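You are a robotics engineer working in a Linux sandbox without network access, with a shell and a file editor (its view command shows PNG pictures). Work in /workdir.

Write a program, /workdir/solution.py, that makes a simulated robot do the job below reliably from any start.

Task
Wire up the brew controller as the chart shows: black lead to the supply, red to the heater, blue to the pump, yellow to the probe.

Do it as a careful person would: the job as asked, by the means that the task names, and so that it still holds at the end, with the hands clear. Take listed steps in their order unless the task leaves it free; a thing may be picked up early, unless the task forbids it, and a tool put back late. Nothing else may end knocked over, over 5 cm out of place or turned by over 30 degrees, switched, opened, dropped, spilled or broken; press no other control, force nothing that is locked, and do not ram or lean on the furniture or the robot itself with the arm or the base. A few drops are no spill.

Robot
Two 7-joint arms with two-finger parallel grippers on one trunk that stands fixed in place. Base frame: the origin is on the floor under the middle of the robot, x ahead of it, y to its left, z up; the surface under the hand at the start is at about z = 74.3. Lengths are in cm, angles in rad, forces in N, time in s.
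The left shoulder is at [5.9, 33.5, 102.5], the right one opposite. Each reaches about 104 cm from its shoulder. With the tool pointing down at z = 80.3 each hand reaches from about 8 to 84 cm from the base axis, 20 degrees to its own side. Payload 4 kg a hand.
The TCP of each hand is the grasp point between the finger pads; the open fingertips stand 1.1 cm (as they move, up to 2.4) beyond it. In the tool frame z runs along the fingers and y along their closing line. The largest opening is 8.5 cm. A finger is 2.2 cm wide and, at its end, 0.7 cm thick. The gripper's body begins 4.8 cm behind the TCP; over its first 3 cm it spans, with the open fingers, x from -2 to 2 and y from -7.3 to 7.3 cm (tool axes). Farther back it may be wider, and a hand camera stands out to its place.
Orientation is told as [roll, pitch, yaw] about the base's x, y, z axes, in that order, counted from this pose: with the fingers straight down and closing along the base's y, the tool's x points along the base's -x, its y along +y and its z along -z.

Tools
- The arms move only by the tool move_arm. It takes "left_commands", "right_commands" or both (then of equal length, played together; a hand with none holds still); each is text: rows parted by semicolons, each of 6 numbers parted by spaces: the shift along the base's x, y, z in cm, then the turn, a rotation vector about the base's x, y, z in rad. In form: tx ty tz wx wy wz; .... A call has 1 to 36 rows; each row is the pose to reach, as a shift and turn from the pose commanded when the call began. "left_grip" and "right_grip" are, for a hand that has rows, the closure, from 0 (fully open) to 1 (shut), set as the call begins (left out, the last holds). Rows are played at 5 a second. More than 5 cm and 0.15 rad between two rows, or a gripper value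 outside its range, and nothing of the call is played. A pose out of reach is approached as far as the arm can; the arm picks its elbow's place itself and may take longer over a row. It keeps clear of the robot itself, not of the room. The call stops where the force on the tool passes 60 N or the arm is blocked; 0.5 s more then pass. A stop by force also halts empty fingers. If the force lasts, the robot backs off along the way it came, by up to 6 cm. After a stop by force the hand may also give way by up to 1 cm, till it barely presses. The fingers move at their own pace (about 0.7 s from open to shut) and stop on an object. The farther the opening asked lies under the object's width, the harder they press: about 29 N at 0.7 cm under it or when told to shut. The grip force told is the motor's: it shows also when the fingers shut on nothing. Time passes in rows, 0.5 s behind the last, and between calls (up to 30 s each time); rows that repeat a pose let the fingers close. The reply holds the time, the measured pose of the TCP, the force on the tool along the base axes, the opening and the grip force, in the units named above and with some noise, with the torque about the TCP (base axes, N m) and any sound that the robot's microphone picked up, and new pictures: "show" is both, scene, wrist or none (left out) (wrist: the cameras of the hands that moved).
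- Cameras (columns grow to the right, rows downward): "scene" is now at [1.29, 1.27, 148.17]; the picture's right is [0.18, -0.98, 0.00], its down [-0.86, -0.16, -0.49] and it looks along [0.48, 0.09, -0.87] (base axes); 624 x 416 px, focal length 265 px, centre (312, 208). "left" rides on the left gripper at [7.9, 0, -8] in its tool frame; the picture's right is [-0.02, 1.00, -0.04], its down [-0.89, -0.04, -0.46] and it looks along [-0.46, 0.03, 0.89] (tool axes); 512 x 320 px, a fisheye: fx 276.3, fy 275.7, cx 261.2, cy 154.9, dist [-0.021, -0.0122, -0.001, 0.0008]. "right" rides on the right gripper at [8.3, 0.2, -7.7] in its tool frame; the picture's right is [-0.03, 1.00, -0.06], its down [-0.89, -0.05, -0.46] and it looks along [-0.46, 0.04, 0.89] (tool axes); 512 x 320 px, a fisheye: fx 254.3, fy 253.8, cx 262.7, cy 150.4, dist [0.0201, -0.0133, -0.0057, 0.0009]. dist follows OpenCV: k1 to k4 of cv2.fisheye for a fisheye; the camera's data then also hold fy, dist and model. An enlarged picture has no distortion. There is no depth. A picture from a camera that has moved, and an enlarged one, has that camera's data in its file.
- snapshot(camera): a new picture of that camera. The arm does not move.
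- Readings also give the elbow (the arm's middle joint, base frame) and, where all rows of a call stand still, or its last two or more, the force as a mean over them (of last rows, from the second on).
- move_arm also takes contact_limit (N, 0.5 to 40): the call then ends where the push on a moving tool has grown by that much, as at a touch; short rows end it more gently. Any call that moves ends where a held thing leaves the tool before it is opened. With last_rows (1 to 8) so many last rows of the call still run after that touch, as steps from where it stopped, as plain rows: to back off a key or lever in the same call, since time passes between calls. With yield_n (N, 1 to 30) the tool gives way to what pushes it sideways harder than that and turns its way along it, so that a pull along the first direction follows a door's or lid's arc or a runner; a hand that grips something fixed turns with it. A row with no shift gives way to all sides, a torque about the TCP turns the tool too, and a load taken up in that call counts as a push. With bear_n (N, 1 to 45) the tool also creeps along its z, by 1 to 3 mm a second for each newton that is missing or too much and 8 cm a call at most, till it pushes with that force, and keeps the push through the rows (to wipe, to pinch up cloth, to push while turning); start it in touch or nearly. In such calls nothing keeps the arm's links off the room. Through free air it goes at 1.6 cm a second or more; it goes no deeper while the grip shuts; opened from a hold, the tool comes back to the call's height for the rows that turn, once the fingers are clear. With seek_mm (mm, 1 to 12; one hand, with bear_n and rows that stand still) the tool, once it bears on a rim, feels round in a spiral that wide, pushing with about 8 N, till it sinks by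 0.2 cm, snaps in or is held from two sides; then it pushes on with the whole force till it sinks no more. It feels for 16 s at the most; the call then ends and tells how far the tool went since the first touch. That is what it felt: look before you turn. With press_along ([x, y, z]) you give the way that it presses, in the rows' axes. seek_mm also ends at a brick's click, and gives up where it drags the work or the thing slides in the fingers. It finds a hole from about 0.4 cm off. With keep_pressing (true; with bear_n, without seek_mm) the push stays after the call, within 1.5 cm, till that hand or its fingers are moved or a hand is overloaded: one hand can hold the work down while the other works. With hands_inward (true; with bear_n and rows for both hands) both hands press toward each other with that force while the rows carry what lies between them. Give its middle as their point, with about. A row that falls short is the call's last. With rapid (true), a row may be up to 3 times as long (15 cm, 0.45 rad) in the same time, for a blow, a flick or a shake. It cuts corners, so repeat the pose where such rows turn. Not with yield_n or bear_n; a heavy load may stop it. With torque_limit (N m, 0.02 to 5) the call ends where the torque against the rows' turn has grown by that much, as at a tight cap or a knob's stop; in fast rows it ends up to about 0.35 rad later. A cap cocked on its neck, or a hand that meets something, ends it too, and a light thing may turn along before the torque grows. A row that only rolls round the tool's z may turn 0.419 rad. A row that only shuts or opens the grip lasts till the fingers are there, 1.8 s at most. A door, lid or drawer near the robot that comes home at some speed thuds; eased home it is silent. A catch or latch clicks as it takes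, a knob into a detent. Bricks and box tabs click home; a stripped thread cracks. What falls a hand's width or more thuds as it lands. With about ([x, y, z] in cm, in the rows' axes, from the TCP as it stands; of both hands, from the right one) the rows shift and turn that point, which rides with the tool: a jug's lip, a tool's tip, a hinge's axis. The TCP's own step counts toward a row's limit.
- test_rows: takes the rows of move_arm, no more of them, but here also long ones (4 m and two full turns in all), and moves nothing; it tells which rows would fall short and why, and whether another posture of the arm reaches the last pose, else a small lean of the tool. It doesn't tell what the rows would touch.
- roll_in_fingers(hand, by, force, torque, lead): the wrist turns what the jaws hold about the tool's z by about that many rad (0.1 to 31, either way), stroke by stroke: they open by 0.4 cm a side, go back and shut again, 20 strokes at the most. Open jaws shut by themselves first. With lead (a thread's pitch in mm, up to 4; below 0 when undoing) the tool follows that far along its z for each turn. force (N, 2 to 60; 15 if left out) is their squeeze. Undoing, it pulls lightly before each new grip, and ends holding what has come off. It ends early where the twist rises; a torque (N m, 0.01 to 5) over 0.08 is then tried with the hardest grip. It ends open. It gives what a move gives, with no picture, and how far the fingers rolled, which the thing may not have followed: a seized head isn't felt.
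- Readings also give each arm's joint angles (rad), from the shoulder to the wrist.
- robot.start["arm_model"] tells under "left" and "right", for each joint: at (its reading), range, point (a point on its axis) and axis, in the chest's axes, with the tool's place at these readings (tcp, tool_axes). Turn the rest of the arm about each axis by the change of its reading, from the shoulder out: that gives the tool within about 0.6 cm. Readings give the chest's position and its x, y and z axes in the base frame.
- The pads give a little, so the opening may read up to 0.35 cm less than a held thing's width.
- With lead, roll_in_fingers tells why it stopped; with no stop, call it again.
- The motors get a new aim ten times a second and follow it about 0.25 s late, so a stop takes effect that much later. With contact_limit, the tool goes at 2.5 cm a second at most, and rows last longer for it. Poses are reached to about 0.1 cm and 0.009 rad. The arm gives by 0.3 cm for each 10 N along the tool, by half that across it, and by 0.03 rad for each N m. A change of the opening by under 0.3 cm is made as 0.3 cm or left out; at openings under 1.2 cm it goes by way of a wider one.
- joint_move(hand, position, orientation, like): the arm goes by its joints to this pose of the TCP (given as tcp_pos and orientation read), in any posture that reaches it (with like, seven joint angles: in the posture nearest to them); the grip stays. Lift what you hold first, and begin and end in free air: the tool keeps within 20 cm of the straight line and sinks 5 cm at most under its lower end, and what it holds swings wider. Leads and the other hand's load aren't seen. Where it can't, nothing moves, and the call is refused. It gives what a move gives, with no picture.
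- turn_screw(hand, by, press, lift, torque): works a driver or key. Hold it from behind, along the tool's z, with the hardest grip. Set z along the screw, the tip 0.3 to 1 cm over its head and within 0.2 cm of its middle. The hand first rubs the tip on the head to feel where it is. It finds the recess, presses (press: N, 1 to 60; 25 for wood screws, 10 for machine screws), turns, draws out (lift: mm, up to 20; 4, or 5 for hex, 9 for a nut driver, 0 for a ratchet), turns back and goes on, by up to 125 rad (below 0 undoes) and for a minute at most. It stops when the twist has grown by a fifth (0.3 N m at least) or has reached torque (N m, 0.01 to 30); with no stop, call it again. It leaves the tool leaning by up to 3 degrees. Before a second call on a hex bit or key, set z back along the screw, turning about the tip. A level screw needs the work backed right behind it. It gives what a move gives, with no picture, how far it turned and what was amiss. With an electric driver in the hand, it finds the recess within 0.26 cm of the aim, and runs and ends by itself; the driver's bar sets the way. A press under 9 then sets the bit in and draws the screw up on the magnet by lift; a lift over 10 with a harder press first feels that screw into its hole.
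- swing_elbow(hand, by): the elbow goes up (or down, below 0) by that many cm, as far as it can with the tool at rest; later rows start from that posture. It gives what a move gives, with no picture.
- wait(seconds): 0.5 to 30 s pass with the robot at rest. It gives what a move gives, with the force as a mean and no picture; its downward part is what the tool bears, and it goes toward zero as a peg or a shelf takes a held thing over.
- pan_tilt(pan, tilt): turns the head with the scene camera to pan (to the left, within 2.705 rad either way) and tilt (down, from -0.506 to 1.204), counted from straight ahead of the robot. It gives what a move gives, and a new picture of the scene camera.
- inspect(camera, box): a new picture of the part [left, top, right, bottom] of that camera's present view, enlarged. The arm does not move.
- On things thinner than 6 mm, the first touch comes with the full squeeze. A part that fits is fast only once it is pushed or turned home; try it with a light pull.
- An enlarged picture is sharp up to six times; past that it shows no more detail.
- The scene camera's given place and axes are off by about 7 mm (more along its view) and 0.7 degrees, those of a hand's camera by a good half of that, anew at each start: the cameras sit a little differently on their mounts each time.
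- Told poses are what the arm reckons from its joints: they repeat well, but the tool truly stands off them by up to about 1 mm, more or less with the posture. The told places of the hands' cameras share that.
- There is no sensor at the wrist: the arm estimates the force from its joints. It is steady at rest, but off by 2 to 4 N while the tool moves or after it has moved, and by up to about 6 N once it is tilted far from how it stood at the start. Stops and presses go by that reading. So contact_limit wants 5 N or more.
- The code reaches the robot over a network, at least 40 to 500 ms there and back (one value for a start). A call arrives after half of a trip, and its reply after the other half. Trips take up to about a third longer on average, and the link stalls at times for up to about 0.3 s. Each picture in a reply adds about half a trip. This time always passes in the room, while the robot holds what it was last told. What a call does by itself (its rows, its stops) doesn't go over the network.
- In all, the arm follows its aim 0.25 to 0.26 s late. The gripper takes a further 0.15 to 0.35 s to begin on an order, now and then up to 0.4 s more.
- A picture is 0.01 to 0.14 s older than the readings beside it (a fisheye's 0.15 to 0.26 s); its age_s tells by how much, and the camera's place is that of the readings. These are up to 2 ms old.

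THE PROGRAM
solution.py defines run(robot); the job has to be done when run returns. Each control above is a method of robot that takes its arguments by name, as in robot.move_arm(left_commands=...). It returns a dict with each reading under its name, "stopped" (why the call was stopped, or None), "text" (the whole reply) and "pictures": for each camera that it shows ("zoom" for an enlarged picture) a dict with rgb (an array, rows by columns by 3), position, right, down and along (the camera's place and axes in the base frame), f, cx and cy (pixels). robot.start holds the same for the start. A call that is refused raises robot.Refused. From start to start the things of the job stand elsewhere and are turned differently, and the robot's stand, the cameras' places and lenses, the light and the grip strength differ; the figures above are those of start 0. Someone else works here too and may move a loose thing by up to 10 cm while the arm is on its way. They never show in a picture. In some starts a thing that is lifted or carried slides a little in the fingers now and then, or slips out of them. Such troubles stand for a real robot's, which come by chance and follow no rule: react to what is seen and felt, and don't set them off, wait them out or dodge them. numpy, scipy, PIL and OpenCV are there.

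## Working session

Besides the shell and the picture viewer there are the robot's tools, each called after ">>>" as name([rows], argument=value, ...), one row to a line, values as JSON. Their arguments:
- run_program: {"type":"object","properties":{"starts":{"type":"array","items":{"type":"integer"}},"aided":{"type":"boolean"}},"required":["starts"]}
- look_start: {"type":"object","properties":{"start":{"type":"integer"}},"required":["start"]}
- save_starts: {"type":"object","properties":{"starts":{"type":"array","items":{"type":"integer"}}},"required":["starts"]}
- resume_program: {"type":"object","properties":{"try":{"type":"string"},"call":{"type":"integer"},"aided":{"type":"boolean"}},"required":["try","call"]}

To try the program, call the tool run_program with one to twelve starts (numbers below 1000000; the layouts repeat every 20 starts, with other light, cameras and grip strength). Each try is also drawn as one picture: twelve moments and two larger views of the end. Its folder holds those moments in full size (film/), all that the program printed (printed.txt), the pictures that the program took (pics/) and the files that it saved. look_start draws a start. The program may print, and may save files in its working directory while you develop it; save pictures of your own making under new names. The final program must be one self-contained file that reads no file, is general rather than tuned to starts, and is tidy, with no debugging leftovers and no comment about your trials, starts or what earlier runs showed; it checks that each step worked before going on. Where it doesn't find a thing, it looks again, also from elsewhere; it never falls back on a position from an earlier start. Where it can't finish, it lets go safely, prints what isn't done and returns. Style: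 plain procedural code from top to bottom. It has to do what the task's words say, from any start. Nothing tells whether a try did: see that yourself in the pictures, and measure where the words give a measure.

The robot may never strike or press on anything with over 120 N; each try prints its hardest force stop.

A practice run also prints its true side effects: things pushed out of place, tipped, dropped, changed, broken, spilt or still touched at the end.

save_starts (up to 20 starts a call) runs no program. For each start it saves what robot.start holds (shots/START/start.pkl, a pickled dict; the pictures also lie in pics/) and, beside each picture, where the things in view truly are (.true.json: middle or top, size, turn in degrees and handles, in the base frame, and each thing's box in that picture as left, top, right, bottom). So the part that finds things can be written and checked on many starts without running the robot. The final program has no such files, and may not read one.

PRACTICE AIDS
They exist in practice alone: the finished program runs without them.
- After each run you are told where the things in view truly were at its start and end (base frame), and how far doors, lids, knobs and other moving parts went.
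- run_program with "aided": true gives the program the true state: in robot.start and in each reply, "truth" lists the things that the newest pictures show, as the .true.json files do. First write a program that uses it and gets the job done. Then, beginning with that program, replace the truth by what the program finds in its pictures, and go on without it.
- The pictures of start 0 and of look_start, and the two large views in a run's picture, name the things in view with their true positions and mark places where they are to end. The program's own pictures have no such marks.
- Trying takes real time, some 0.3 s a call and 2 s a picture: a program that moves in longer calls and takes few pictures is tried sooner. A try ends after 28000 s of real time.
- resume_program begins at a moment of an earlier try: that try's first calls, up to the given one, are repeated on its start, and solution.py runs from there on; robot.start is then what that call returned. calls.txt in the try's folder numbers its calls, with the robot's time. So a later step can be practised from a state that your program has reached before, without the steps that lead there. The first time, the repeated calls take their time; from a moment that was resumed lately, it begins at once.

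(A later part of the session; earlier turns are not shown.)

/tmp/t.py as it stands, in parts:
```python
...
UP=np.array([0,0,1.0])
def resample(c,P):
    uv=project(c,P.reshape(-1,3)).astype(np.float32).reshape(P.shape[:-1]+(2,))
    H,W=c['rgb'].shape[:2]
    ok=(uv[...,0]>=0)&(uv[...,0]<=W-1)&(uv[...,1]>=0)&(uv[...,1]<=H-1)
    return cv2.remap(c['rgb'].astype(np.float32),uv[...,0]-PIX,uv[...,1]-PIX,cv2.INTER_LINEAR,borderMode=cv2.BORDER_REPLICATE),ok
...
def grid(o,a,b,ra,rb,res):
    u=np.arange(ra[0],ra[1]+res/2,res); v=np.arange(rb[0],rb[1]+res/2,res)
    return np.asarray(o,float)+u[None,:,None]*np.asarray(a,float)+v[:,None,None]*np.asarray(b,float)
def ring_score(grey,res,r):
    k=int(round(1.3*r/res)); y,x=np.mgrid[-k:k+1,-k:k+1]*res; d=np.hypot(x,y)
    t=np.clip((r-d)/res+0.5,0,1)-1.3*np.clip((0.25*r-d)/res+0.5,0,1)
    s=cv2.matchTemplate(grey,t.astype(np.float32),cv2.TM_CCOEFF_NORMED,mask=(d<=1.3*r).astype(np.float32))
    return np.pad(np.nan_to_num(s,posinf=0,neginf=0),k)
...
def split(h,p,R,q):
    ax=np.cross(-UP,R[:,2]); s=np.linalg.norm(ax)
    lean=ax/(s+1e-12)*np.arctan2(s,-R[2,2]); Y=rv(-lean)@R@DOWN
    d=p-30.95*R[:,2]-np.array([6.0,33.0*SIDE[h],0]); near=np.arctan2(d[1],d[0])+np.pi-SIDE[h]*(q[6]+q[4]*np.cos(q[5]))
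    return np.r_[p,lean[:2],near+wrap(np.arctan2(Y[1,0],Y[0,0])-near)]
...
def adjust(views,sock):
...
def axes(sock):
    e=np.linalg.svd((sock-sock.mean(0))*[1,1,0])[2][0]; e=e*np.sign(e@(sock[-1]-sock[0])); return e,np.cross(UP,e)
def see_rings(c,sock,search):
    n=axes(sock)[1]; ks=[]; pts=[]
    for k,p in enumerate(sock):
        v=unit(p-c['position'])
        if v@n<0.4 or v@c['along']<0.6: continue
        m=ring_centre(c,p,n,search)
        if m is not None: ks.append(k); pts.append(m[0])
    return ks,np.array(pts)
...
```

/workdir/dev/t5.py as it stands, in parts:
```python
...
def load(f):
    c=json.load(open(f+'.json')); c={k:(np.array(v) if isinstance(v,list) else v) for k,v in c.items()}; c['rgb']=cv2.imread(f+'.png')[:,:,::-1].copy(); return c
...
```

View /workdir/view/m.png

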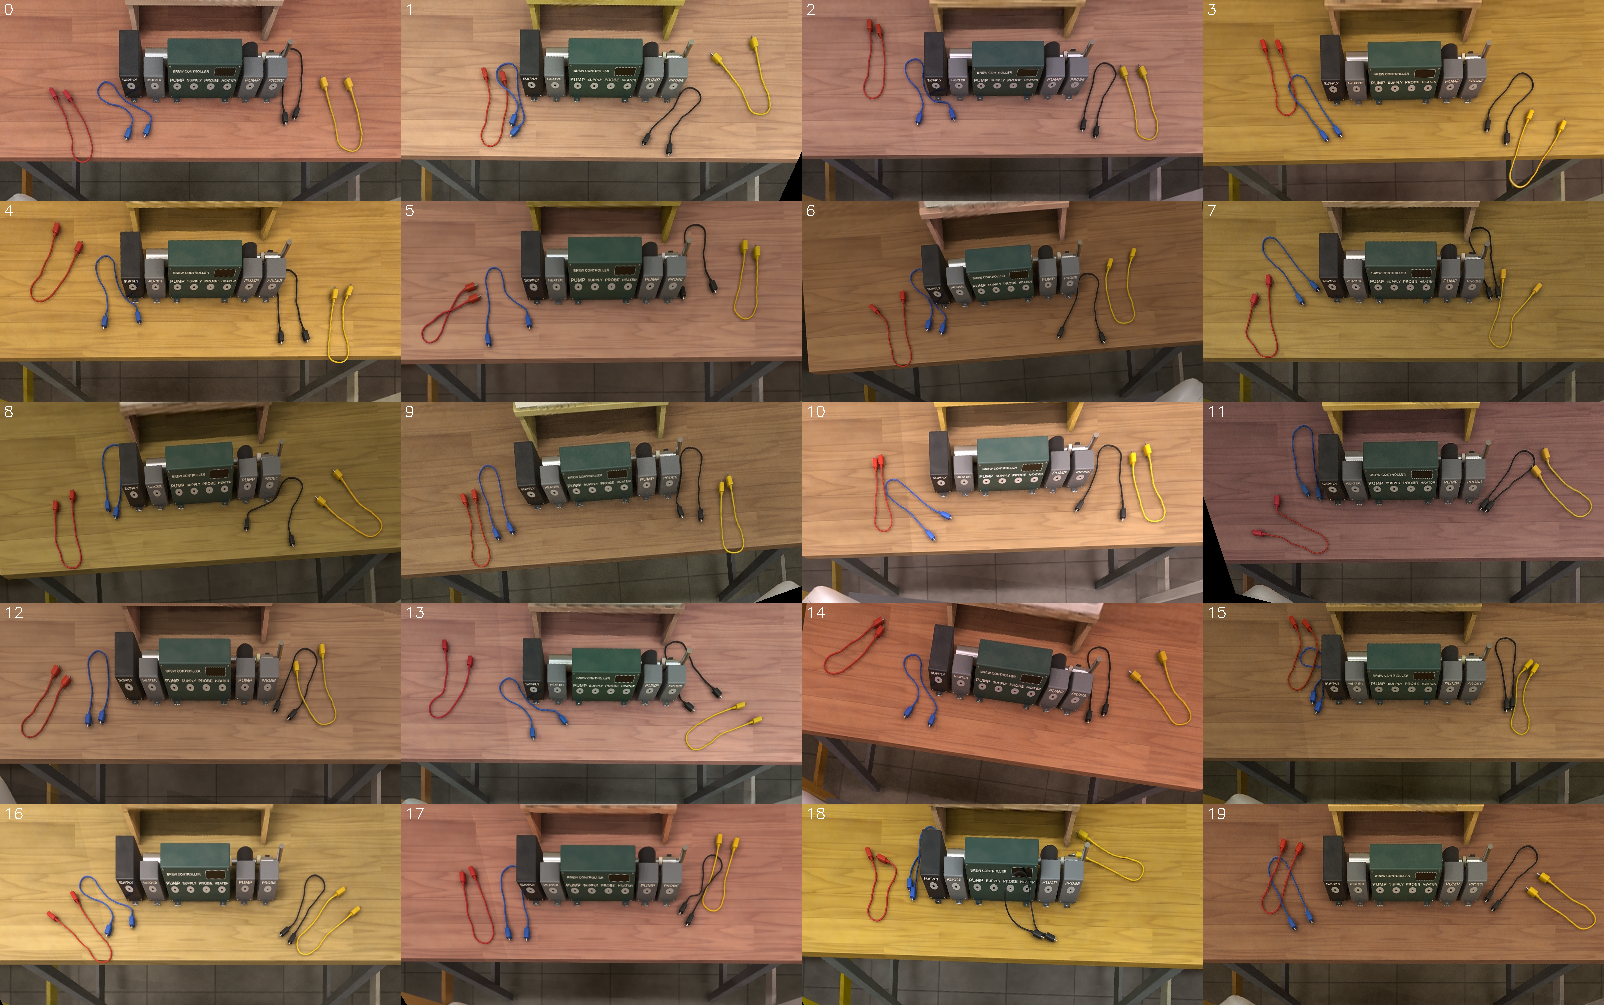

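```bash
cd /workdir && ls && ls dev runs data && cat rt && cat dev/base.py dev/kin.py
```

```text
data
dev
log.txt
mont.py
pics
rt
runs
shots
solution.py
start0
view
data:
0.pkl
1.pkl
10.pkl
11.pkl
12.pkl
13.pkl
14.pkl
15.pkl
16.pkl
17.pkl
18.pkl
19.pkl
2.pkl
3.pkl
4.pkl
5.pkl
6.pkl
7.pkl
8.pkl
9.pkl

dev:
LIB
base.py
e1.py
e2.py
e3.py
e4.py
e5.py
kin.py
mkcal.py
motion.py
rings.py
t1.py
t2.py
t3.py
t4.py
t5.py
t6.py

runs:
002_start0
004_start0
005_start1
005_start12
006_start1
006_start11
006_start12
007_start0
007_start1
007_start12
008_start0
009_start0
010_start0
011_start0
012_start10
012_start2
012_start3
012_start4
012_start5
012_start6
012_start7
012_start8
012_start9
013_start11
013_start13
013_start14
013_start15
013_start16
013_start17
013_start18
013_start19
#!/bin/bash
# rt script.py args : run a dev script with the dev library in front
cd /workdir; f=$1; shift; rm -f view/m.png
(echo "import sys; sys.path.insert(0,'/workdir')"; cat $(cat dev/LIB) $f) > /tmp/t_$$.py; python3 /tmp/t_$$.py "$@"; rm /tmp/t_$$.py
import numpy as np, cv2, pickle, time
from scipy.spatial.transform import Rotation as Rot
DOWN = np.diag([-1.0, 1.0, -1.0])
def rv(v): return Rot.from_rotvec(v).as_matrix()
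def lg(R): return Rot.from_matrix(R).as_rotvec()
def tool(yaw, pitch=0.0, roll=0.0): return Rot.from_euler('xyz',[roll,pitch,yaw]).as_matrix()@DOWN
S={}
def call(name, **kw):
    r=getattr(S['robot'],name)(**kw)
    if 'left_tcp_pos' in r: S['r']=r
    if 'truth' in r: S['truth']=r['truth']
    if r.get('stopped'): print('STOP',name,r['stopped'])
    return r
def pose(h):
    r=S['r']; return np.array(r[h+'_tcp_pos']), Rot.from_euler('xyz',r[h+'_orientation']).as_matrix()@DOWN
def rows_text(rows): return '; '.join(' '.join(f'{x:.4f}' for x in row) for row in rows)
def go(h,p,R=None,step=4.0,turn=0.12,grip=None,**kw):
    p0,R0=pose(h); p=np.array(p,float)
    if R is None: R=R0
    w=lg(R@R0.T); n=max(1,int(np.ceil(max(np.linalg.norm(p-p0)/step,np.linalg.norm(w)/turn))))
    k=0
    while k<n:
        m=min(36,n-k)
        rows=[np.r_[(p-p0)*i/n,w*i/n] for i in range(1,m+1)]
        a={h+'_commands':rows_text(rows)}
        if grip is not None: a[h+'_grip']=grip
        r=call('move_arm',**a,**kw); k+=m
        if r['stopped']: break
    q,Q=pose(h)
    print(h,'go',np.round(p,2),'err',np.round(q-p,2),np.round(lg(Q@R.T),3),'F',r[h+'_wrist_force'],'open',r[h+'_opening'],r[h+'_finger_force'],'q',r[h+'_joint angles'])
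    return r
def grip(h,g): 
    r=call('move_arm',**{h+'_commands':'0 0 0 0 0 0',h+'_grip':g}); print('grip',g,r[h+'_opening'],r[h+'_finger_force'],r[h+'_wrist_force']); return r
def project(c,P):
    X=(np.atleast_2d(P)-c['position'])@np.array([c['right'],c['down'],c['along']]).T
    if c.get('model')=='fisheye':
        r=np.hypot(X[:,0],X[:,1])+1e-9; t=np.arctan2(r,X[:,2]); k=c['dist']
        s=t*(1+k[0]*t**2+k[1]*t**4+k[2]*t**6+k[3]*t**8)/r
    else: s=1/X[:,2]
    return np.c_[c['cx']+c['f']*X[:,0]*s,c['cy']+c.get('fy',c['f'])*X[:,1]*s]
def snap(cam): return call('snapshot',camera=cam)['pictures'][cam]
def zoom_at(cam,c,P,half):
    u,v=project(c,P)[0]; H,W=c['rgb'].shape[:2]
    u=np.clip(u,half,W-half); v=np.clip(v,half,H-half)
    return call('inspect',camera=cam,box=[int(u-half),int(v-half),int(u+half),int(v+half)])['pictures']['zoom']
def init(robot):
    S['robot']=robot; S['r']=robot.start; S['truth']=robot.start.get('truth')
SIDE={'left':1,'right':-1}
def unit(v): return np.asarray(v,float)/np.linalg.norm(v)
def swept(a,b,axis): return np.arctan2(np.cross(a,b)@axis,a@b)
def joints(h,p,R):
    s=SIDE[h]; d=p-30.95*R[:,2]-np.array([6.0,33.0*s,102.5]); L=np.linalg.norm(d)
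    if not 28<L<73.3: return None
    az=np.arctan2(d[1],d[0]); out=np.array([np.cos(az),np.sin(az),0]); m=np.array([-out[1],out[0],0])
    q4=np.arccos((L*L-42.08**2-31.44**2)/(2*42.08*31.44))
    q2=np.arccos(d[2]/L)-np.arctan2(31.44*np.sin(q4),42.08+31.44*np.cos(q4))
    f=out*np.sin(q2+q4)+np.array([0,0,np.cos(q2+q4)])
    a=unit(np.cross(f,R[:,2]))
    return np.array([-s*az,q2,0,q4,s*swept(m,a,f),np.arccos(f@R[:,2]),s*swept(a,-R[:,1],R[:,2])])
def rpy(R): return Rot.from_matrix(R@DOWN).as_euler('xyz')
def go2(pl,Rl,pr,Rr,**kw):
    a={}; T={'left':(np.array(pl,float),Rl),'right':(np.array(pr,float),Rr)}; n=1
    for h,(p,R) in T.items():
        p0,R0=pose(h); T[h]=np.r_[p-p0,lg(R@R0.T)]
        n=max(n,int(np.ceil(max(np.linalg.norm(T[h][:3])/4.5,np.linalg.norm(T[h][3:])/0.14))))
    return call('move_arm',**{h+'_commands':rows_text([T[h]*i/n for i in range(1,n+1)]) for h in T},**kw)
def park_both():
    go2([32,66,106],pose('left')[1],[32,-66,106],pose('right')[1])
    for h,s in SIDE.items():
        p=np.array([32,66*s,106.]); R=tool(np.pi+0.9*s); q=joints(h,p,R)
        r=call('joint_move',hand=h,position=p.tolist(),orientation=rpy(R).tolist(),like=q.tolist())
        log(h,np.round(q,2),r[h+'_joint angles'],r[h+'_tcp_pos'],r['time_s'])
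def tile(c,P):
    uv=project(c,P); lo=np.maximum(uv.min(0),0); hi=np.minimum(uv.max(0),[624,416])
    return call('inspect',camera='scene',box=[int(lo[0]),int(lo[1]),int(hi[0]),int(hi[1])])['pictures']['zoom']
```

```bash
cd /workdir && cat dev/rings.py dev/motion.py dev/e3.py dev/mkcal.py
```

```text
from scipy.optimize import least_squares
from scipy import ndimage as ndi
UP=np.array([0,0,1.0])
def resample(c,P):
    uv=project(c,P.reshape(-1,3)).astype(np.float32).reshape(P.shape[:-1]+(2,))
    H,W=c['rgb'].shape[:2]
    ok=(uv[...,0]>=0)&(uv[...,0]<=W-1)&(uv[...,1]>=0)&(uv[...,1]<=H-1)
    return cv2.remap(c['rgb'].astype(np.float32),uv[...,0]-PIX,uv[...,1]-PIX,cv2.INTER_LINEAR,borderMode=cv2.BORDER_REPLICATE),ok
PIX=0.5
def grid(o,a,b,ra,rb,res):
    u=np.arange(ra[0],ra[1]+res/2,res); v=np.arange(rb[0],rb[1]+res/2,res)
    return np.asarray(o,float)+u[None,:,None]*np.asarray(a,float)+v[:,None,None]*np.asarray(b,float)
def ring_score(grey,res,r):
    k=int(round(1.3*r/res)); y,x=np.mgrid[-k:k+1,-k:k+1]*res; d=np.hypot(x,y)
    t=np.clip((r-d)/res+0.5,0,1)-1.3*np.clip((0.25*r-d)/res+0.5,0,1)
    s=cv2.matchTemplate(grey,t.astype(np.float32),cv2.TM_CCOEFF_NORMED,mask=(d<=1.3*r).astype(np.float32))
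    return np.pad(np.nan_to_num(s,posinf=0,neginf=0),k)
def rough_sockets(c):
    P=grid([0,0,79],[0,-1,0],[-1,0,0],(-70,70),(-95,-40),0.15)
    im,ok=resample(c,P); g=im.mean(2)
    s=ring_score(g,0.15,1.15)*ok
    pk=(s==ndi.maximum_filter(s,15))&(s>0.45)
    pts=P[pk]; sc=s[pk]; o=np.argsort(-sc)[:40]; pts=pts[o]; sc=sc[o]
    best=(0,None)
    for i in range(len(pts)):
        for j in range(len(pts)):
            d=pts[j]-pts[i]; L=np.linalg.norm(d)
            if not 36<L<52 or d[1]>-0.7*L: continue
            t=(pts-pts[i])@d/L; off=np.abs((pts-pts[i])@np.cross(UP,d/L))
            m=np.flatnonzero((off<0.7)&(t>-0.1)&(t<L+0.1))[:8]
            if len(m)==8 and sc[m].sum()>best[0]: best=(sc[m].sum(),m[np.argsort(t[m])])
    if best[1] is None: return None
    log('ring scores',np.round(sc[best[1]],2),'other',np.round(np.delete(sc,best[1])[:3],2))
    return pts[best[1]]
def ring_centre(c,guess,n,search):
    e=np.cross(n,UP); res=0.05; w=search+1.7
    P=grid(guess,e,-UP,(-w,w),(-w,w),res); im,ok=resample(c,P)
    s=ring_score(im.mean(2),res,1.23)*ok; k=np.unravel_index(s.argmax(),s.shape)
    if s[k]<0.6: return None
    p=P[k]; a=np.linspace(0,2*np.pi,48,endpoint=False); r=np.arange(0.85,1.6,0.01)
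    for _ in range(2):
        D=np.cos(a)[:,None]*e+np.sin(a)[:,None]*UP
        im,ok=resample(c,p+D[:,None]*r[None,:,None])
        if not ok.all(): return None
        fall=np.maximum(-ndi.gaussian_filter1d(im.mean(2),4,axis=1,order=1),0)
        wt=np.maximum(fall-0.5*fall.max(1,keepdims=True),0)+1e-9
        edge=wt@r/wt.sum(1)
        A=np.c_[np.cos(a),np.sin(a),np.ones(48),np.cos(2*a),np.sin(2*a)]
        x=np.linalg.lstsq(A,edge,rcond=None)[0]
        p=p+x[0]*e+x[1]*UP
    rough=np.std(edge-A@x)
    return (p,x[2],rough,s[k]) if rough<0.03 else None
LOG=open('log.txt','w')
def log(*a): print(*a,file=LOG,flush=True)
def wrap(a): return (a+np.pi)%(2*np.pi)-np.pi
def split(h,p,R,q):
    ax=np.cross(-UP,R[:,2]); s=np.linalg.norm(ax)
    lean=ax/(s+1e-12)*np.arctan2(s,-R[2,2]); Y=rv(-lean)@R@DOWN
    d=p-30.95*R[:,2]-np.array([6.0,33.0*SIDE[h],0]); near=np.arctan2(d[1],d[0])+np.pi-SIDE[h]*(q[6]+q[4]*np.cos(q[5]))
    return np.r_[p,lean[:2],near+wrap(np.arctan2(Y[1,0],Y[0,0])-near)]
def turn(x): return rv([x[3],x[4],0])@tool(x[5])
def here(h): return split(h,*pose(h),S['r'][h+'_joint angles'])
def state(h,p,R):
    q=joints(h,p,R)
    if q is None or abs(q[6])>2.9 or not 0.3<q[5]<1.95 or abs(q[4])>1.35 or q[3]>2.4: return None
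    return split(h,p,R,q)
def line(a,b,step,spin):
    n=max(1,int(np.ceil(max(np.linalg.norm((b-a)[:3])/step,(np.linalg.norm((b-a)[3:5])+abs(b[5]-a[5]))/spin))))
    return [a+(b-a)*i/n for i in range(1,n+1)]
def passable(h,a,b):
    for x in line(a,b,4,0.15):
        y=state(h,x[:3],turn(x))
        if y is None or abs(y[5]-x[5])>1: return False
    return True
def move(h,*goals,step=4.0,spin=0.14,hold=2,grip=None,**kw):
    path=[]; a=here(h)
    for g in goals: path+=line(a,np.asarray(g,float),step,spin); a=path[-1]
    path+=[a]*hold
    p0,R0=pose(h)
    while path:
        rows=[]
        while path and len(rows)<36 and (not rows or np.linalg.norm(rows[-1][3:])<2.8):
            x=path.pop(0); rows.append(np.r_[x[:3]-p0,lg(turn(x)@R0.T)])
        arg={h+'_commands':rows_text(rows)}
        if grip is not None: arg[h+'_grip']=grip
        r=call('move_arm',**arg,**kw)
        if r['stopped']: break
        p0,R0=x[:3],turn(x)
    log(h,'move',np.round(a,2),'err',np.round(here(h)-a,3),'F',r[h+'_wrist_force'],r[h+'_torque'],'open',r[h+'_opening'],r[h+'_finger_force'],'q',r[h+'_joint angles'],r['time_s'],r['stopped'])
    return r
def park(h):
    x=here(h); g=np.array([32,66*SIDE[h],106,0,0,np.pi+0.9*SIDE[h]])
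    up=x.copy(); up[2]=max(x[2],98)
    move(h,up,g,hold=0,grip=0.0)
def mount(h):
    c=S['robot'].start['pictures'][h]; r=S['robot'].start
    R=Rot.from_euler('xyz',r[h+'_orientation']).as_matrix()@DOWN
    return (c['position']-r[h+'_tcp_pos'])@R, np.array([c['right'],c['down'],c['along']])@R
def aimed(h,target,R,dist,off=0.15):
    t,A=mount(h); look=R@unit(A[2]-off*A[1])
    return state(h,target-dist*look-R@t,R)
def corrected(c,d):
    A=np.array([c['right'],c['down'],c['along']]); B=rv(d[3:])@A
    return dict(c,position=c['position']+d[:3]@A,right=B[0],down=B[1],along=B[2])
def adjust(views,sock):
    names=['left','right','scene']
    def res(x):
        P=x[:24].reshape(8,3); d=x[24:42].reshape(3,6); w=x[42:].reshape(-1,3); out=[]
        for i,(h,c,ks,pts) in enumerate(views):
            A=np.array([c['right'],c['down'],c['along']]); k=corrected(c,d[names.index(h)])
            a=(pts-c['position'])@A.T; b=(P[ks]-k['position']-w[i])@np.array([k['right'],k['down'],k['along']]).T
            out.append((b-a/np.linalg.norm(a,axis=1)[:,None]*np.linalg.norm(b,axis=1)[:,None]).ravel()/0.02)
        return np.r_[np.concatenate(out),(d/[0.4,0.4,0.4,0.008,0.008,0.008]).ravel(),w.ravel()/0.04,(P-sock).ravel()/3]
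    f=least_squares(res,np.r_[sock.ravel(),np.zeros(18+3*len(views))],loss='soft_l1',f_scale=2)
    x=f.x; m=sum(3*len(v[2]) for v in views)
    log('BA rms',np.round(np.std(f.fun[:m])*0.02,4),'max',np.round(np.abs(f.fun[:m]).max()*0.02,3),'w',np.round(np.abs(x[42:]).max(),3))
    return x[:24].reshape(8,3),dict(zip(names,x[24:42].reshape(3,6))),x[42:].reshape(-1,3)
def axes(sock):
    e=np.linalg.svd((sock-sock.mean(0))*[1,1,0])[2][0]; e=e*np.sign(e@(sock[-1]-sock[0])); return e,np.cross(UP,e)
def see_rings(c,sock,search):
    n=axes(sock)[1]; ks=[]; pts=[]
    for k,p in enumerate(sock):
        v=unit(p-c['position'])
        if v@n<0.4 or v@c['along']<0.6: continue
        m=ring_centre(c,p,n,search)
        if m is not None: ks.append(k); pts.append(m[0])
    return ks,np.array(pts)
def ring_views(h,sock):
    e,n=axes(sock); yaw=np.arctan2(n[1],n[0]); out=[]
    for rel,lean in ((0.3,0.35),(0.9,0.5),(1.6,0.75),(2.4,0.95),(3.14,1.05),(3.9,0.95),(4.7,0.75),(5.4,0.5),(6.0,0.35)):
        for k,f in [(k,f) for f in (1,0.8) for k in ((2,4,1,6,0) if h=='left' else (5,3,6,1,7))]:
            x=aimed(h,sock[k],rv(e*lean*f)@tool(yaw+rel),24)
            if x is not None: out.append(x); break
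    out.sort(key=lambda x:x[5]); keep=[]; a=np.array([32,66*SIDE[h],106,0,0,np.pi+0.9*SIDE[h]])
    for x in out:
        if passable(h,a,x): keep.append(x); a=x
    return keep
def run(robot):
    init(robot); D={}
    park_both()
    c=call('pan_tilt',pan=0.0,tilt=0.88)['pictures']['scene']
    D['head']=c; D['truth']=S['truth']
    D['row']=tile(c,np.array([[x,y,79] for x in (50,85) for y in (-55,55)]))
    sock=rough_sockets(D['row']); e,n=axes(sock); o=sock.mean(0); D['rough']=sock
    D['tiles']=[tile(c,np.array([o+e*(a+da)+n*b-UP*4.6 for da in (-24,24) for b in (-26,26)])) for a in (-43,0,43)]
    D['views']=[]; D['over']=[]; D['close']=[]
    for h in SIDE:
        V=ring_views(h,sock); V=[V[i] for i in sorted(set(np.round(np.linspace(0,len(V)-1,4)).astype(int)))]
        for x in V:
            move(h,x); D['views'].append((h,snap(h)))
        last=None
        x=here(h); x[2]=102; move(h,x)
        for t in D['truth']:
            if 'plug' in t['name'] and ((np.array(t['centre'])-o)@e<0)==(h=='left'):
                P=np.array(t['centre']); d=P-[6,33*SIDE[h],0]; az=np.arctan2(d[1],d[0])
                if last is not None and np.linalg.norm(P-last)<5.5: continue
                last=P
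                for lean in (0.1,0.3,0.5,0.7,0.9):
                    R=rv(lean*np.array([np.sin(az),-np.cos(az),0]))@tool(az+np.pi); x=aimed(h,P,R,26,0.08)
                    if x is not None: break
                if x is None: continue
                move(h,x); k=snap(h); D['close'].append((h,t,k,zoom_at(h,k,P,80)))
        if h=='left': park(h)
    pickle.dump(D,open('survey.pkl','wb'))
import glob,sys,os
np.set_printoptions(suppress=True,linewidth=200)
for f in sorted(glob.glob(sys.argv[1])):
    D=pickle.load(open(f,'rb')); s=D['rough']
    V=[(h,c,*see_rings(c,s,2.0)) for h,c in D['views']+[('scene',D['row'])]]; V=[v for v in V if v[2]]
    D['sock'],D['cal'],w=adjust(V,s); P=D['sock']; e,n=axes(P); o=P.mean(0)
    D['table']=np.mean([t['foot_top_z'][0] for t in D['truth'] if 'plug' in t['name']])
    print(f[5:16],[len(v[2]) for v in V].count(0),'along',np.round(np.diff(P@e),2),'n',np.round((P-o)@n,2)[[0,1,2,6,7]],'h',np.round(P[:,2].mean()-D['table'],2),'o',np.round(o,1),'yaw',np.round(np.arctan2(n[1],n[0]),2),[t['size'] for t in D['truth'] if 'plug' in t['name']][0])
    del D['views']
    os.makedirs('data',exist_ok=True); pickle.dump(D,open('data/%s.pkl'%f.split('start')[1].split('/')[0],'wb'))
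```

```bash
cd /workdir && cat > dev/t7.py <<'EOF'
import glob,sys,os
np.set_printoptions(suppress=True,linewidth=200,precision=2)
for f in sorted(glob.glob('runs/01[23]*/survey.pkl')):
    D=pickle.load(open(f,'rb')); s=D['rough']; e,n=axes(s)
    print(f, 'rough',np.diff(s@e), s.mean(0))
    if len(sys.argv)>1 and f.split('start')[1].split('/')[0] in sys.argv[1:]:
      for h,c in D['views']:
        ks,pts=see_rings(c,s,2.0)
        print(h,ks,[(round(float((p-s[k])@e),1),round(float(p[2]-s[k][2]),1)) for k,p in zip(ks,pts)])
EOF
./rt dev/t7.py 3 4 18; cat dev/e4.py
```

```text
runs/012_start10/survey.pkl rough [7.13 6.66 5.01 4.86 4.86 7.   7.11] [54.33 -4.27 79.  ]
runs/012_start2/survey.pkl rough [7.05 6.75 4.95 4.95 4.95 6.9  7.05] [55.61 -8.11 79.  ]
runs/012_start3/survey.pkl rough [7.2  6.9  5.25 5.1  5.1  7.06 7.21] [60.78 -4.53 79.  ]
left [3, 4, 5, 6] [(-1.5, -2.1), (-1.0, -2.1), (-0.4, -2.1), (0.3, -2.0)]
left [] []
left [] []
left [4, 5, 6, 7] [(-2.2, -2.0), (-1.7, -2.0), (-1.0, -1.9), (-0.1, -2.1)]
right [] []
right [] []
right [3, 4, 5, 6] [(-2.2, -2.3), (-2.0, -2.3), (-1.7, -2.4), (-1.4, -2.3)]
right [] []
runs/012_start4/survey.pkl rough [7.07 6.78 4.99 5.12 5.13 6.78 6.94] [59.24 -1.74 79.  ]
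left [1, 2, 3, 4, 5, 6] [(0.1, -0.6), (-0.3, -0.5), (-0.4, -0.6), (-0.7, -0.5), (-1.0, -0.5), (-1.6, -0.3)]
left [0, 1, 2, 3, 4, 5, 6] [(1.4, 0.2), (0.9, 0.5), (0.3, 0.6), (0.0, 0.5), (-0.5, 0.6), (-1.0, 0.6), (-1.8, 0.8)]
left [0, 1, 2, 3, 4, 5] [(2.0, 0.5), (1.6, 0.6), (1.1, 0.7), (0.7, 0.6), (0.3, 0.7), (-0.2, 0.7)]
left [1, 2, 3, 4, 5, 6] [(0.5, -0.3), (0.1, -0.2), (-0.1, -0.3), (-0.5, -0.1), (-0.8, -0.2), (-1.4, 0.1)]
right [0, 1, 2, 3] [(0.2, 0.4), (0.0, 0.7), (-0.3, 0.9), (-0.3, 0.8)]
right [0, 1, 2, 3, 4, 5] [(-0.4, -0.6), (-0.4, -0.4), (-0.5, -0.3), (-0.4, -0.3), (-0.7, -0.2), (-0.8, -0.2)]
right [0, 1, 2, 3, 4, 5, 6, 7] [(0.3, -0.2), (0.4, 0.1), (0.4, 0.2), (0.4, 0.2), (0.2, 0.4), (0.0, 0.4), (-0.4, 0.7), (-0.7, 0.8)]
right [0, 1, 2] [(0.4, 0.2), (0.3, 0.4), (0.1, 0.5)]
runs/012_start5/survey.pkl rough [6.93 6.78 4.97 5.12 5.11 6.79 6.91] [65.64 -0.11 79.  ]
runs/012_start6/survey.pkl rough [7.39 7.09 4.88 4.91 4.91 7.47 7.21] [62.11 -4.34 79.  ]
runs/012_start7/survey.pkl rough [7.28 6.83 5.01 4.99 4.99 7.11 7.13] [60.59 -4.68 79.  ]
runs/012_start8/survey.pkl rough [7.24 6.94 4.82 4.81 4.82 7.35 7.09] [70.96 -6.44 79.  ]
runs/012_start9/survey.pkl rough [6.99 6.84 4.84 4.8  4.95 6.8  6.99] [59.09 -8.58 79.  ]
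runs/013_start11/survey.pkl rough [6.99 6.8  5.13 5.13 5.13 6.84 7.13] [54.01 16.96 79.  ]
runs/013_start13/survey.pkl rough [7.39 7.07 4.84 4.97 4.84 7.27 7.09] [57.24 -2.23 79.  ]
runs/013_start14/survey.pkl rough [7.08 6.78 5.12 4.97 5.12 6.78 6.93] [58.32 -2.51 79.  ]
runs/013_start15/survey.pkl rough [7.11 6.96 5.15 5.15 5.15 6.96 6.98] [55.79  8.22 79.  ]
runs/013_start16/survey.pkl rough [7.21 6.9  4.82 4.96 4.81 7.23 7.05] [64.44 14.22 79.  ]
runs/013_start17/survey.pkl rough [7.06 6.76 5.12 5.26 5.11 6.76 7.06] [53.43  9.02 79.  ]
runs/013_start18/survey.pkl rough [6.91 6.62 5.11 5.12 5.11 6.62 6.91] [64.92  8.65 79.  ]
left [6, 7] [(0.1, 1.7), (-0.6, 1.7)]
left [] []
left [] []
left [] []
right [6, 7] [(1.9, 2.1), (1.3, 2.1)]
right [] []
right [] []
right [2, 4, 6, 7] [(1.9, 2.2), (1.0, 2.1), (-0.1, 2.2), (-0.8, 2.2)]
runs/013_start19/survey.pkl rough [7.21 6.88 5.06 5.21 5.06 6.95 7.18] [60.03  7.   79.  ]
np.set_printoptions(suppress=True,linewidth=250)
TILT=0.26
def held(h,front,u,tilt=TILT,back=1.8,deep=2.03):
    R=rv(tilt*np.cross(u,UP))@tool(np.arctan2(u[1],u[0])-np.pi); p=front-back*u-deep*R[:,2]
    q=joints(h,p,R); return split(h,p,R,q)
def lifted(x,dz): return x+np.r_[0,0,dz,0,0,0]
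def plugs(col): return [t for t in S['truth'] if t['name']==col+' plug']
def run(robot):
    init(robot)
    sock=np.array(SOCK); e,n=axes(sock)
    park_both()
    c=call('pan_tilt',pan=0.0,tilt=0.88)['pictures']['scene']
    h='right'; t=min(plugs('black'),key=lambda t:t['centre'][0]); a=np.radians(t['yaw']-90); u=np.array([np.cos(a),np.sin(a),0])
    front=np.array(t['centre'])+1.55*u
    g=held(h,front,u); log(g)
    move(h,lifted(g,18),lifted(g,8),grip=1-3.0/8.5)
    k=snap(h); zoom_at(h,k,front,80)
    move(h,lifted(g,1.5),hold=0); move(h,g,step=0.5)
    log(grip(h,1.0)['text']); k=snap(h); zoom_at(h,k,front,60)
    move(h,lifted(g,12),step=2); k=snap(h); zoom_at(h,k,front+[0,0,12],60)
    x=held(h,sock[3]-8*n,n); log(x)
    move(h,lifted(x,8),step=3)
    snap('scene')
    x=held(h,sock[3]-1.6*n,n); move(h,held(h,sock[3]-5*n,n),x,step=2)
    k=snap(h); zoom_at(h,k,sock[3]-1.6*n,60)
    for lean in (1.0,0.9,0.8,0.7):
        R=rv(lean*np.cross(unit(e+0.35*n),UP))@tool(0.9); o=aimed('left',sock[3]-n,R,34)
        if o is not None: break
    log('obs',o); move('left',lifted(o,10),o)
    k=snap('left'); zoom_at('left',k,sock[3]-n,42)
    r=call('move_arm',right_commands='0 0 0 0 0 0; 0 0 0 0 0 0',bear_n=20,seek_mm=4,press_along=n.tolist()); log(r['text']); log('rel',here(h)-x,(here(h)-x)[:3]@n)
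    zoom_at('left',k,sock[3]-n,42); k2=snap(h); zoom_at(h,k2,sock[3],60)
    r=call('move_arm',right_commands='0 0 0 0 0 0; 0 0 0 0 0 0;0 0 0 0 0 0; 0 0 0 0 0 0;0 0 0 0 0 0',bear_n=40,press_along=n.tolist()); log(r['text']); log('rel',here(h)-x,(here(h)-x)[:3]@n)
    zoom_at('left',k,sock[3]-n,42)
    log(grip(h,1-3.0/8.5)['text']); zoom_at('left',k,sock[3]-n,42)
    move(h,here(h)+np.r_[-1*n+3*UP,0,0,0],here(h)+np.r_[-3*n+14*UP,0,0,0],step=2); zoom_at('left',k,sock[3]-n,42)
    park('left'); park('right')
    tile(c,np.array([sock.mean(0)+e*a+n*b-UP*4.6 for a in (-35,35) for b in (-26,10)]))
    log(plugs('black'))
```

```bash
cd /workdir && cat > dev/t8.py <<'EOF'
import glob,sys,os
np.set_printoptions(suppress=True,linewidth=200,precision=2)
def shift_row(pics,sock):
    e,n=axes(sock); o=sock.mean(0); r=np.arange(-5,5.01,0.3)
    D=np.stack(np.meshgrid(r,r,r),-1).reshape(-1,3); total=np.zeros(len(D))
    for c in pics:
        P=grid(o,e,-UP,(-36,36),(-12,12),0.15); im,ok=resample(c,P)
        s=ring_score(im.mean(2),0.15,1.23)*ok
        s=cv2.GaussianBlur(ndi.maximum_filter(np.maximum(s-0.45,0),7),(0,0),2)
        ray=sock[None]+D[:,None]-c['position']
        Q=c['position']+ray*((o-c['position'])@n/(ray@n))[...,None]-o
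        total+=ndi.map_coordinates(s,[(12-Q[...,2])/0.15,(36+Q@e)/0.15],order=0).sum(1)
    far=np.linalg.norm(D-D[total.argmax()],axis=1)>2
    print('shift',D[total.argmax()],round(total.max(),1),round(total[far].max(),1),end=' ')
    return sock+D[total.argmax()]
for f in sorted(glob.glob('runs/0*/survey.pkl')):
    if f[5:8] not in ('007','012','013'): continue
    D=pickle.load(open(f,'rb')); s=D['rough']; t=time.time()
    s=shift_row([c for h,c in D['views']],s)
    V=[(h,c,*see_rings(c,s,1.3)) for h,c in D['views']]+[('scene',D['row'],*see_rings(D['row'],D['rough'],1.3))]; V=[v for v in V if v[2]]
    D['sock'],D['cal'],w=adjust(V,s); P=D['sock']; e,n=axes(P); o=P.mean(0)
    D['table']=np.mean([t['foot_top_z'][0] for t in D['truth'] if 'plug' in t['name']])
    print(f[5:16],[len(v[2]) for v in V],'along',np.round(np.diff(P@e),2),'n',np.round((P-o)@n,2)[[0,1,2,6,7]],'h',np.round(P[:,2].mean()-D['table'],2),round(time.time()-t,1))
    del D['views']
    pickle.dump(D,open('data/%s.pkl'%f.split('start')[1].split('/')[0],'wb'))
EOF
./rt dev/t8.py; cat log.txt | awk '{printf "%s/%s/%s ",$3,$5,$7}'
```

```text
shift [-0.2  0.4  0.1] 19.3 14.7 007_start0/ [5, 5, 7, 7, 4, 5, 4, 7, 4, 4, 3, 4, 4, 6, 5, 7, 7, 1] along [7.12 6.82 5.08 5.08 5.07 6.9  7.04] n [ 0.03  0.03 -0.03  0.06  0.02] h 4.8 2.9
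shift [0.4 0.4 0.4] 32.9 16.9 007_start1/ [5, 7, 7, 5, 5, 4, 6, 3, 3, 6, 6, 5, 6, 6, 5, 3, 1] along [7.12 6.82 5.01 5.02 5.01 6.95 7.04] n [ 0.05  0.04 -0.04  0.07  0.03] h 4.88 2.8
shift [ 1.3 -0.2  0.4] 26.7 13.9 007_start12 [3, 4, 8, 7, 6, 6, 4, 3, 4, 7, 7, 4, 5, 8, 7, 7] along [7.16 6.85 4.98 4.99 4.98 7.01 7.04] n [ 0.07  0.04 -0.06  0.1   0.03] h 4.83 2.1
shift [ 1.   1.9 -1.1] 15.1 7.7 012_start10 [7, 7, 5, 4, 6, 7, 8, 4] along [7.14 6.85 4.96 4.96 4.96 7.05 7.08] n [ 0.07  0.05 -0.06  0.1   0.05] h 4.74 1.0
shift [ 0.1  0.4 -0.5] 15.9 8.7 012_start2/ [5, 7, 4, 5, 4, 5, 7, 3] along [7.06 6.77 4.98 5.   5.01 6.94 7.01] n [ 0.06  0.03 -0.06  0.08  0.01] h 5.03 0.9
shift [-1.4  1.3 -0.5] 8.7 5.5 012_start3/ [4, 7, 4, 5, 3, 5, 6, 3, 2] along [7.09 6.81 5.06 5.06 5.06 6.91 6.95] n [ 0.02  0.02 -0.04  0.12 -0.05] h 4.87 1.1
shift [ 0.7  0.1 -0.8] 15.1 8.6 012_start4/ [6, 7, 6, 6, 4, 7, 8, 3, 2] along [7.08 6.77 5.11 5.12 5.12 6.84 6.95] n [ 0.03  0.02 -0.03  0.05  0.01] h 5.02 1.0
shift [ 1.6  0.7 -0.2] 14.8 7.8 012_start5/ [5, 7, 6, 6, 4, 6, 5, 8, 1] along [7.08 6.77 5.13 5.13 5.13 6.81 7.01] n [ 0.02  0.01 -0.02  0.04  0.  ] h 4.87 1.3
shift [-0.8  0.7 -0.5] 13.1 6.6 012_start6/ [7, 5, 5, 4, 5, 5, 7, 5, 2] along [7.35 6.99 4.81 4.83 4.82 7.23 7.1 ] n [ 0.15  0.06 -0.12  0.16  0.09] h 4.71 1.0
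shift [ 0.7  0.1 -0.5] 13.5 7.4 012_start7/ [5, 6, 4, 5, 4, 6, 7, 5, 1] along [7.19 6.87 4.93 4.94 4.94 7.07 7.06] n [ 0.08  0.04 -0.07  0.11  0.04] h 4.79 1.3
shift [-1.1  1.6  0.1] 13.7 6.2 012_start8/ [7, 4, 1, 2, 2, 4, 5, 7, 1] along [7.3  6.97 4.81 4.83 4.82 7.26 7.11] n [ 0.13  0.08 -0.12  0.18  0.06] h 4.73 1.0
shift [ 2.2  0.7 -0.8] 8.4 4.6 012_start9/ [8, 6, 6, 4, 4, 6, 7, 6, 1] along [7.17 6.88 4.95 4.96 4.95 7.04 7.04] n [ 0.07  0.06 -0.08  0.1   0.03] h 4.82 1.3
shift [0.7 0.4 0.1] 18.9 9.0 013_start11 [4, 7, 6, 5, 3, 6, 7, 5, 1] along [7.1  6.76 5.16 5.16 5.16 6.76 7.01] n [ 0.03  0.01 -0.02  0.03  0.02] h 4.96 1.1
shift [-0.8  0.1  0.4] 19.0 8.8 013_start13 [6, 7, 5, 5, 5, 6, 7, 3, 1] along [7.29 6.98 4.81 4.82 4.81 7.25 6.88] n [ 0.09  0.06 -0.11  0.24 -0.05] h 4.68 1.2
shift [ 2.2 -0.5 -0.2] 11.3 7.2 013_start14 [7, 7, 6, 4, 4, 6, 7, 3, 2] along [7.06 6.76 5.13 5.14 5.13 6.83 7.03] n [ 0.02  0.01 -0.02  0.04  0.  ] h 5.01 1.2
shift [-0.2 -1.4  0.7] 15.4 7.7 013_start15 [4, 7, 6, 4, 4, 5, 7, 5, 2] along [7.1  6.76 5.11 5.1  5.1  6.77 7.07] n [ 0.06  0.02 -0.04  0.02  0.07] h 4.99 1.1
shift [0.4 1.  0.1] 15.0 8.4 013_start16 [3, 7, 6, 4, 4, 7, 5, 7, 5] along [7.21 6.93 4.86 4.85 4.84 7.15 7.05] n [ 0.08  0.09 -0.08  0.13  0.06] h 4.79 1.2
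shift [0.1 0.7 0.4] 9.2 5.7 013_start17 [5, 7, 6, 4, 4, 5, 4, 5, 1] along [6.95 6.68 5.15 5.15 5.15 6.7  6.97] n [-0.01  0.01  0.    0.02 -0.02] h 5.02 1.3
shift [ 1.9 -0.2  0.4] 9.0 5.3 013_start18 [3, 7, 5, 3, 2, 5, 3, 6, 2] along [6.96 6.7  5.17 5.19 4.86 7.02 7.  ] n [-0.01  0.01  0.02  0.02  0.01] h 4.93 1.3
shift [-0.8  0.7  0.1] 14.2 6.9 013_start19 [5, 7, 5, 4, 5, 5, 7, 4, 2] along [7.09 6.77 5.02 5.04 5.03 6.89 7.01] n [ 0.07  0.02 -0.05  0.07  0.04] h 4.85 1.1
0.0042/0.017/0.076 0.0032/0.013/0.103 0.0042/0.019/0.03 0.004/0.015/0.03 0.0045/0.014/0.109 0.0029/0.009/0.025 0.0042/0.018/0.025 0.0055/0.024/0.051 0.0059/0.027/0.048 0.0039/0.024/0.051 0.0041/0.014/0.053 0.0041/0.018/0.031 0.004/0.015/0.036 0.0034/0.013/0.021 0.0035/0.01/0.034 0.0032/0.008/0.086 0.0038/0.011/0.05 0.0052/0.02/0.178 0.0034/0.009/0.038 0.0032/0.011/0.076 
```

```bash
cd /workdir && cat mont.py && cat > dev/t9.py <<'EOF'
from mont import mont
from PIL import Image
ims=[]
for L in range(20):
    D=pickle.load(open(f'data/{L}.pkl','rb'))
    cs=[c for c in D['close'] if c[1]['name'] in ('red plug',)][:1]+[c for c in D['close'] if c[1]['name'] in ('yellow plug',)][:1]
    for c in cs:
        im=cv2.resize(c[3]['rgb'],(200,200),interpolation=cv2.INTER_AREA).copy(); cv2.putText(im,str(L),(3,14),0,0.5,(255,255,255),1); ims.append(im)
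print(c[3]['rgb'].shape,c[3]['f'])
while len(ims)%8: ims.append(ims[0]*0)
Image.fromarray(np.vstack([np.hstack(ims[i:i+8]) for i in range(0,len(ims),8)])).save('view/m.png')
EOF
./rt dev/t9.py
```

```text
import sys, cv2, numpy as np
def mont(out, files, cols=2, size=None):
    ims=[cv2.imread(f) if isinstance(f,str) else f for f in files]
    if size: ims=[cv2.resize(i,None,fx=size/max(i.shape[:2]),fy=size/max(i.shape[:2]),interpolation=cv2.INTER_AREA) for i in ims]
    h=max(i.shape[0] for i in ims); w=max(i.shape[1] for i in ims)
    rows=(len(ims)+cols-1)//cols
    M=np.zeros((rows*h,cols*w,3),np.uint8)
    for k,i in enumerate(ims):
        M[k//cols*h:k//cols*h+i.shape[0],k%cols*w:k%cols*w+i.shape[1]]=i
        if isinstance(files[k],str): cv2.putText(M,files[k].split('/')[-1][:-4],(k%cols*w+3,k//cols*h+14),0,0.45,(0,255,255),1)
    cv2.imwrite(out,M)
if __name__=='__main__':
    mont(sys.argv[1],sys.argv[4:],int(sys.argv[2]),int(sys.argv[3]) or None)
(512, 512, 3) 770.7
```

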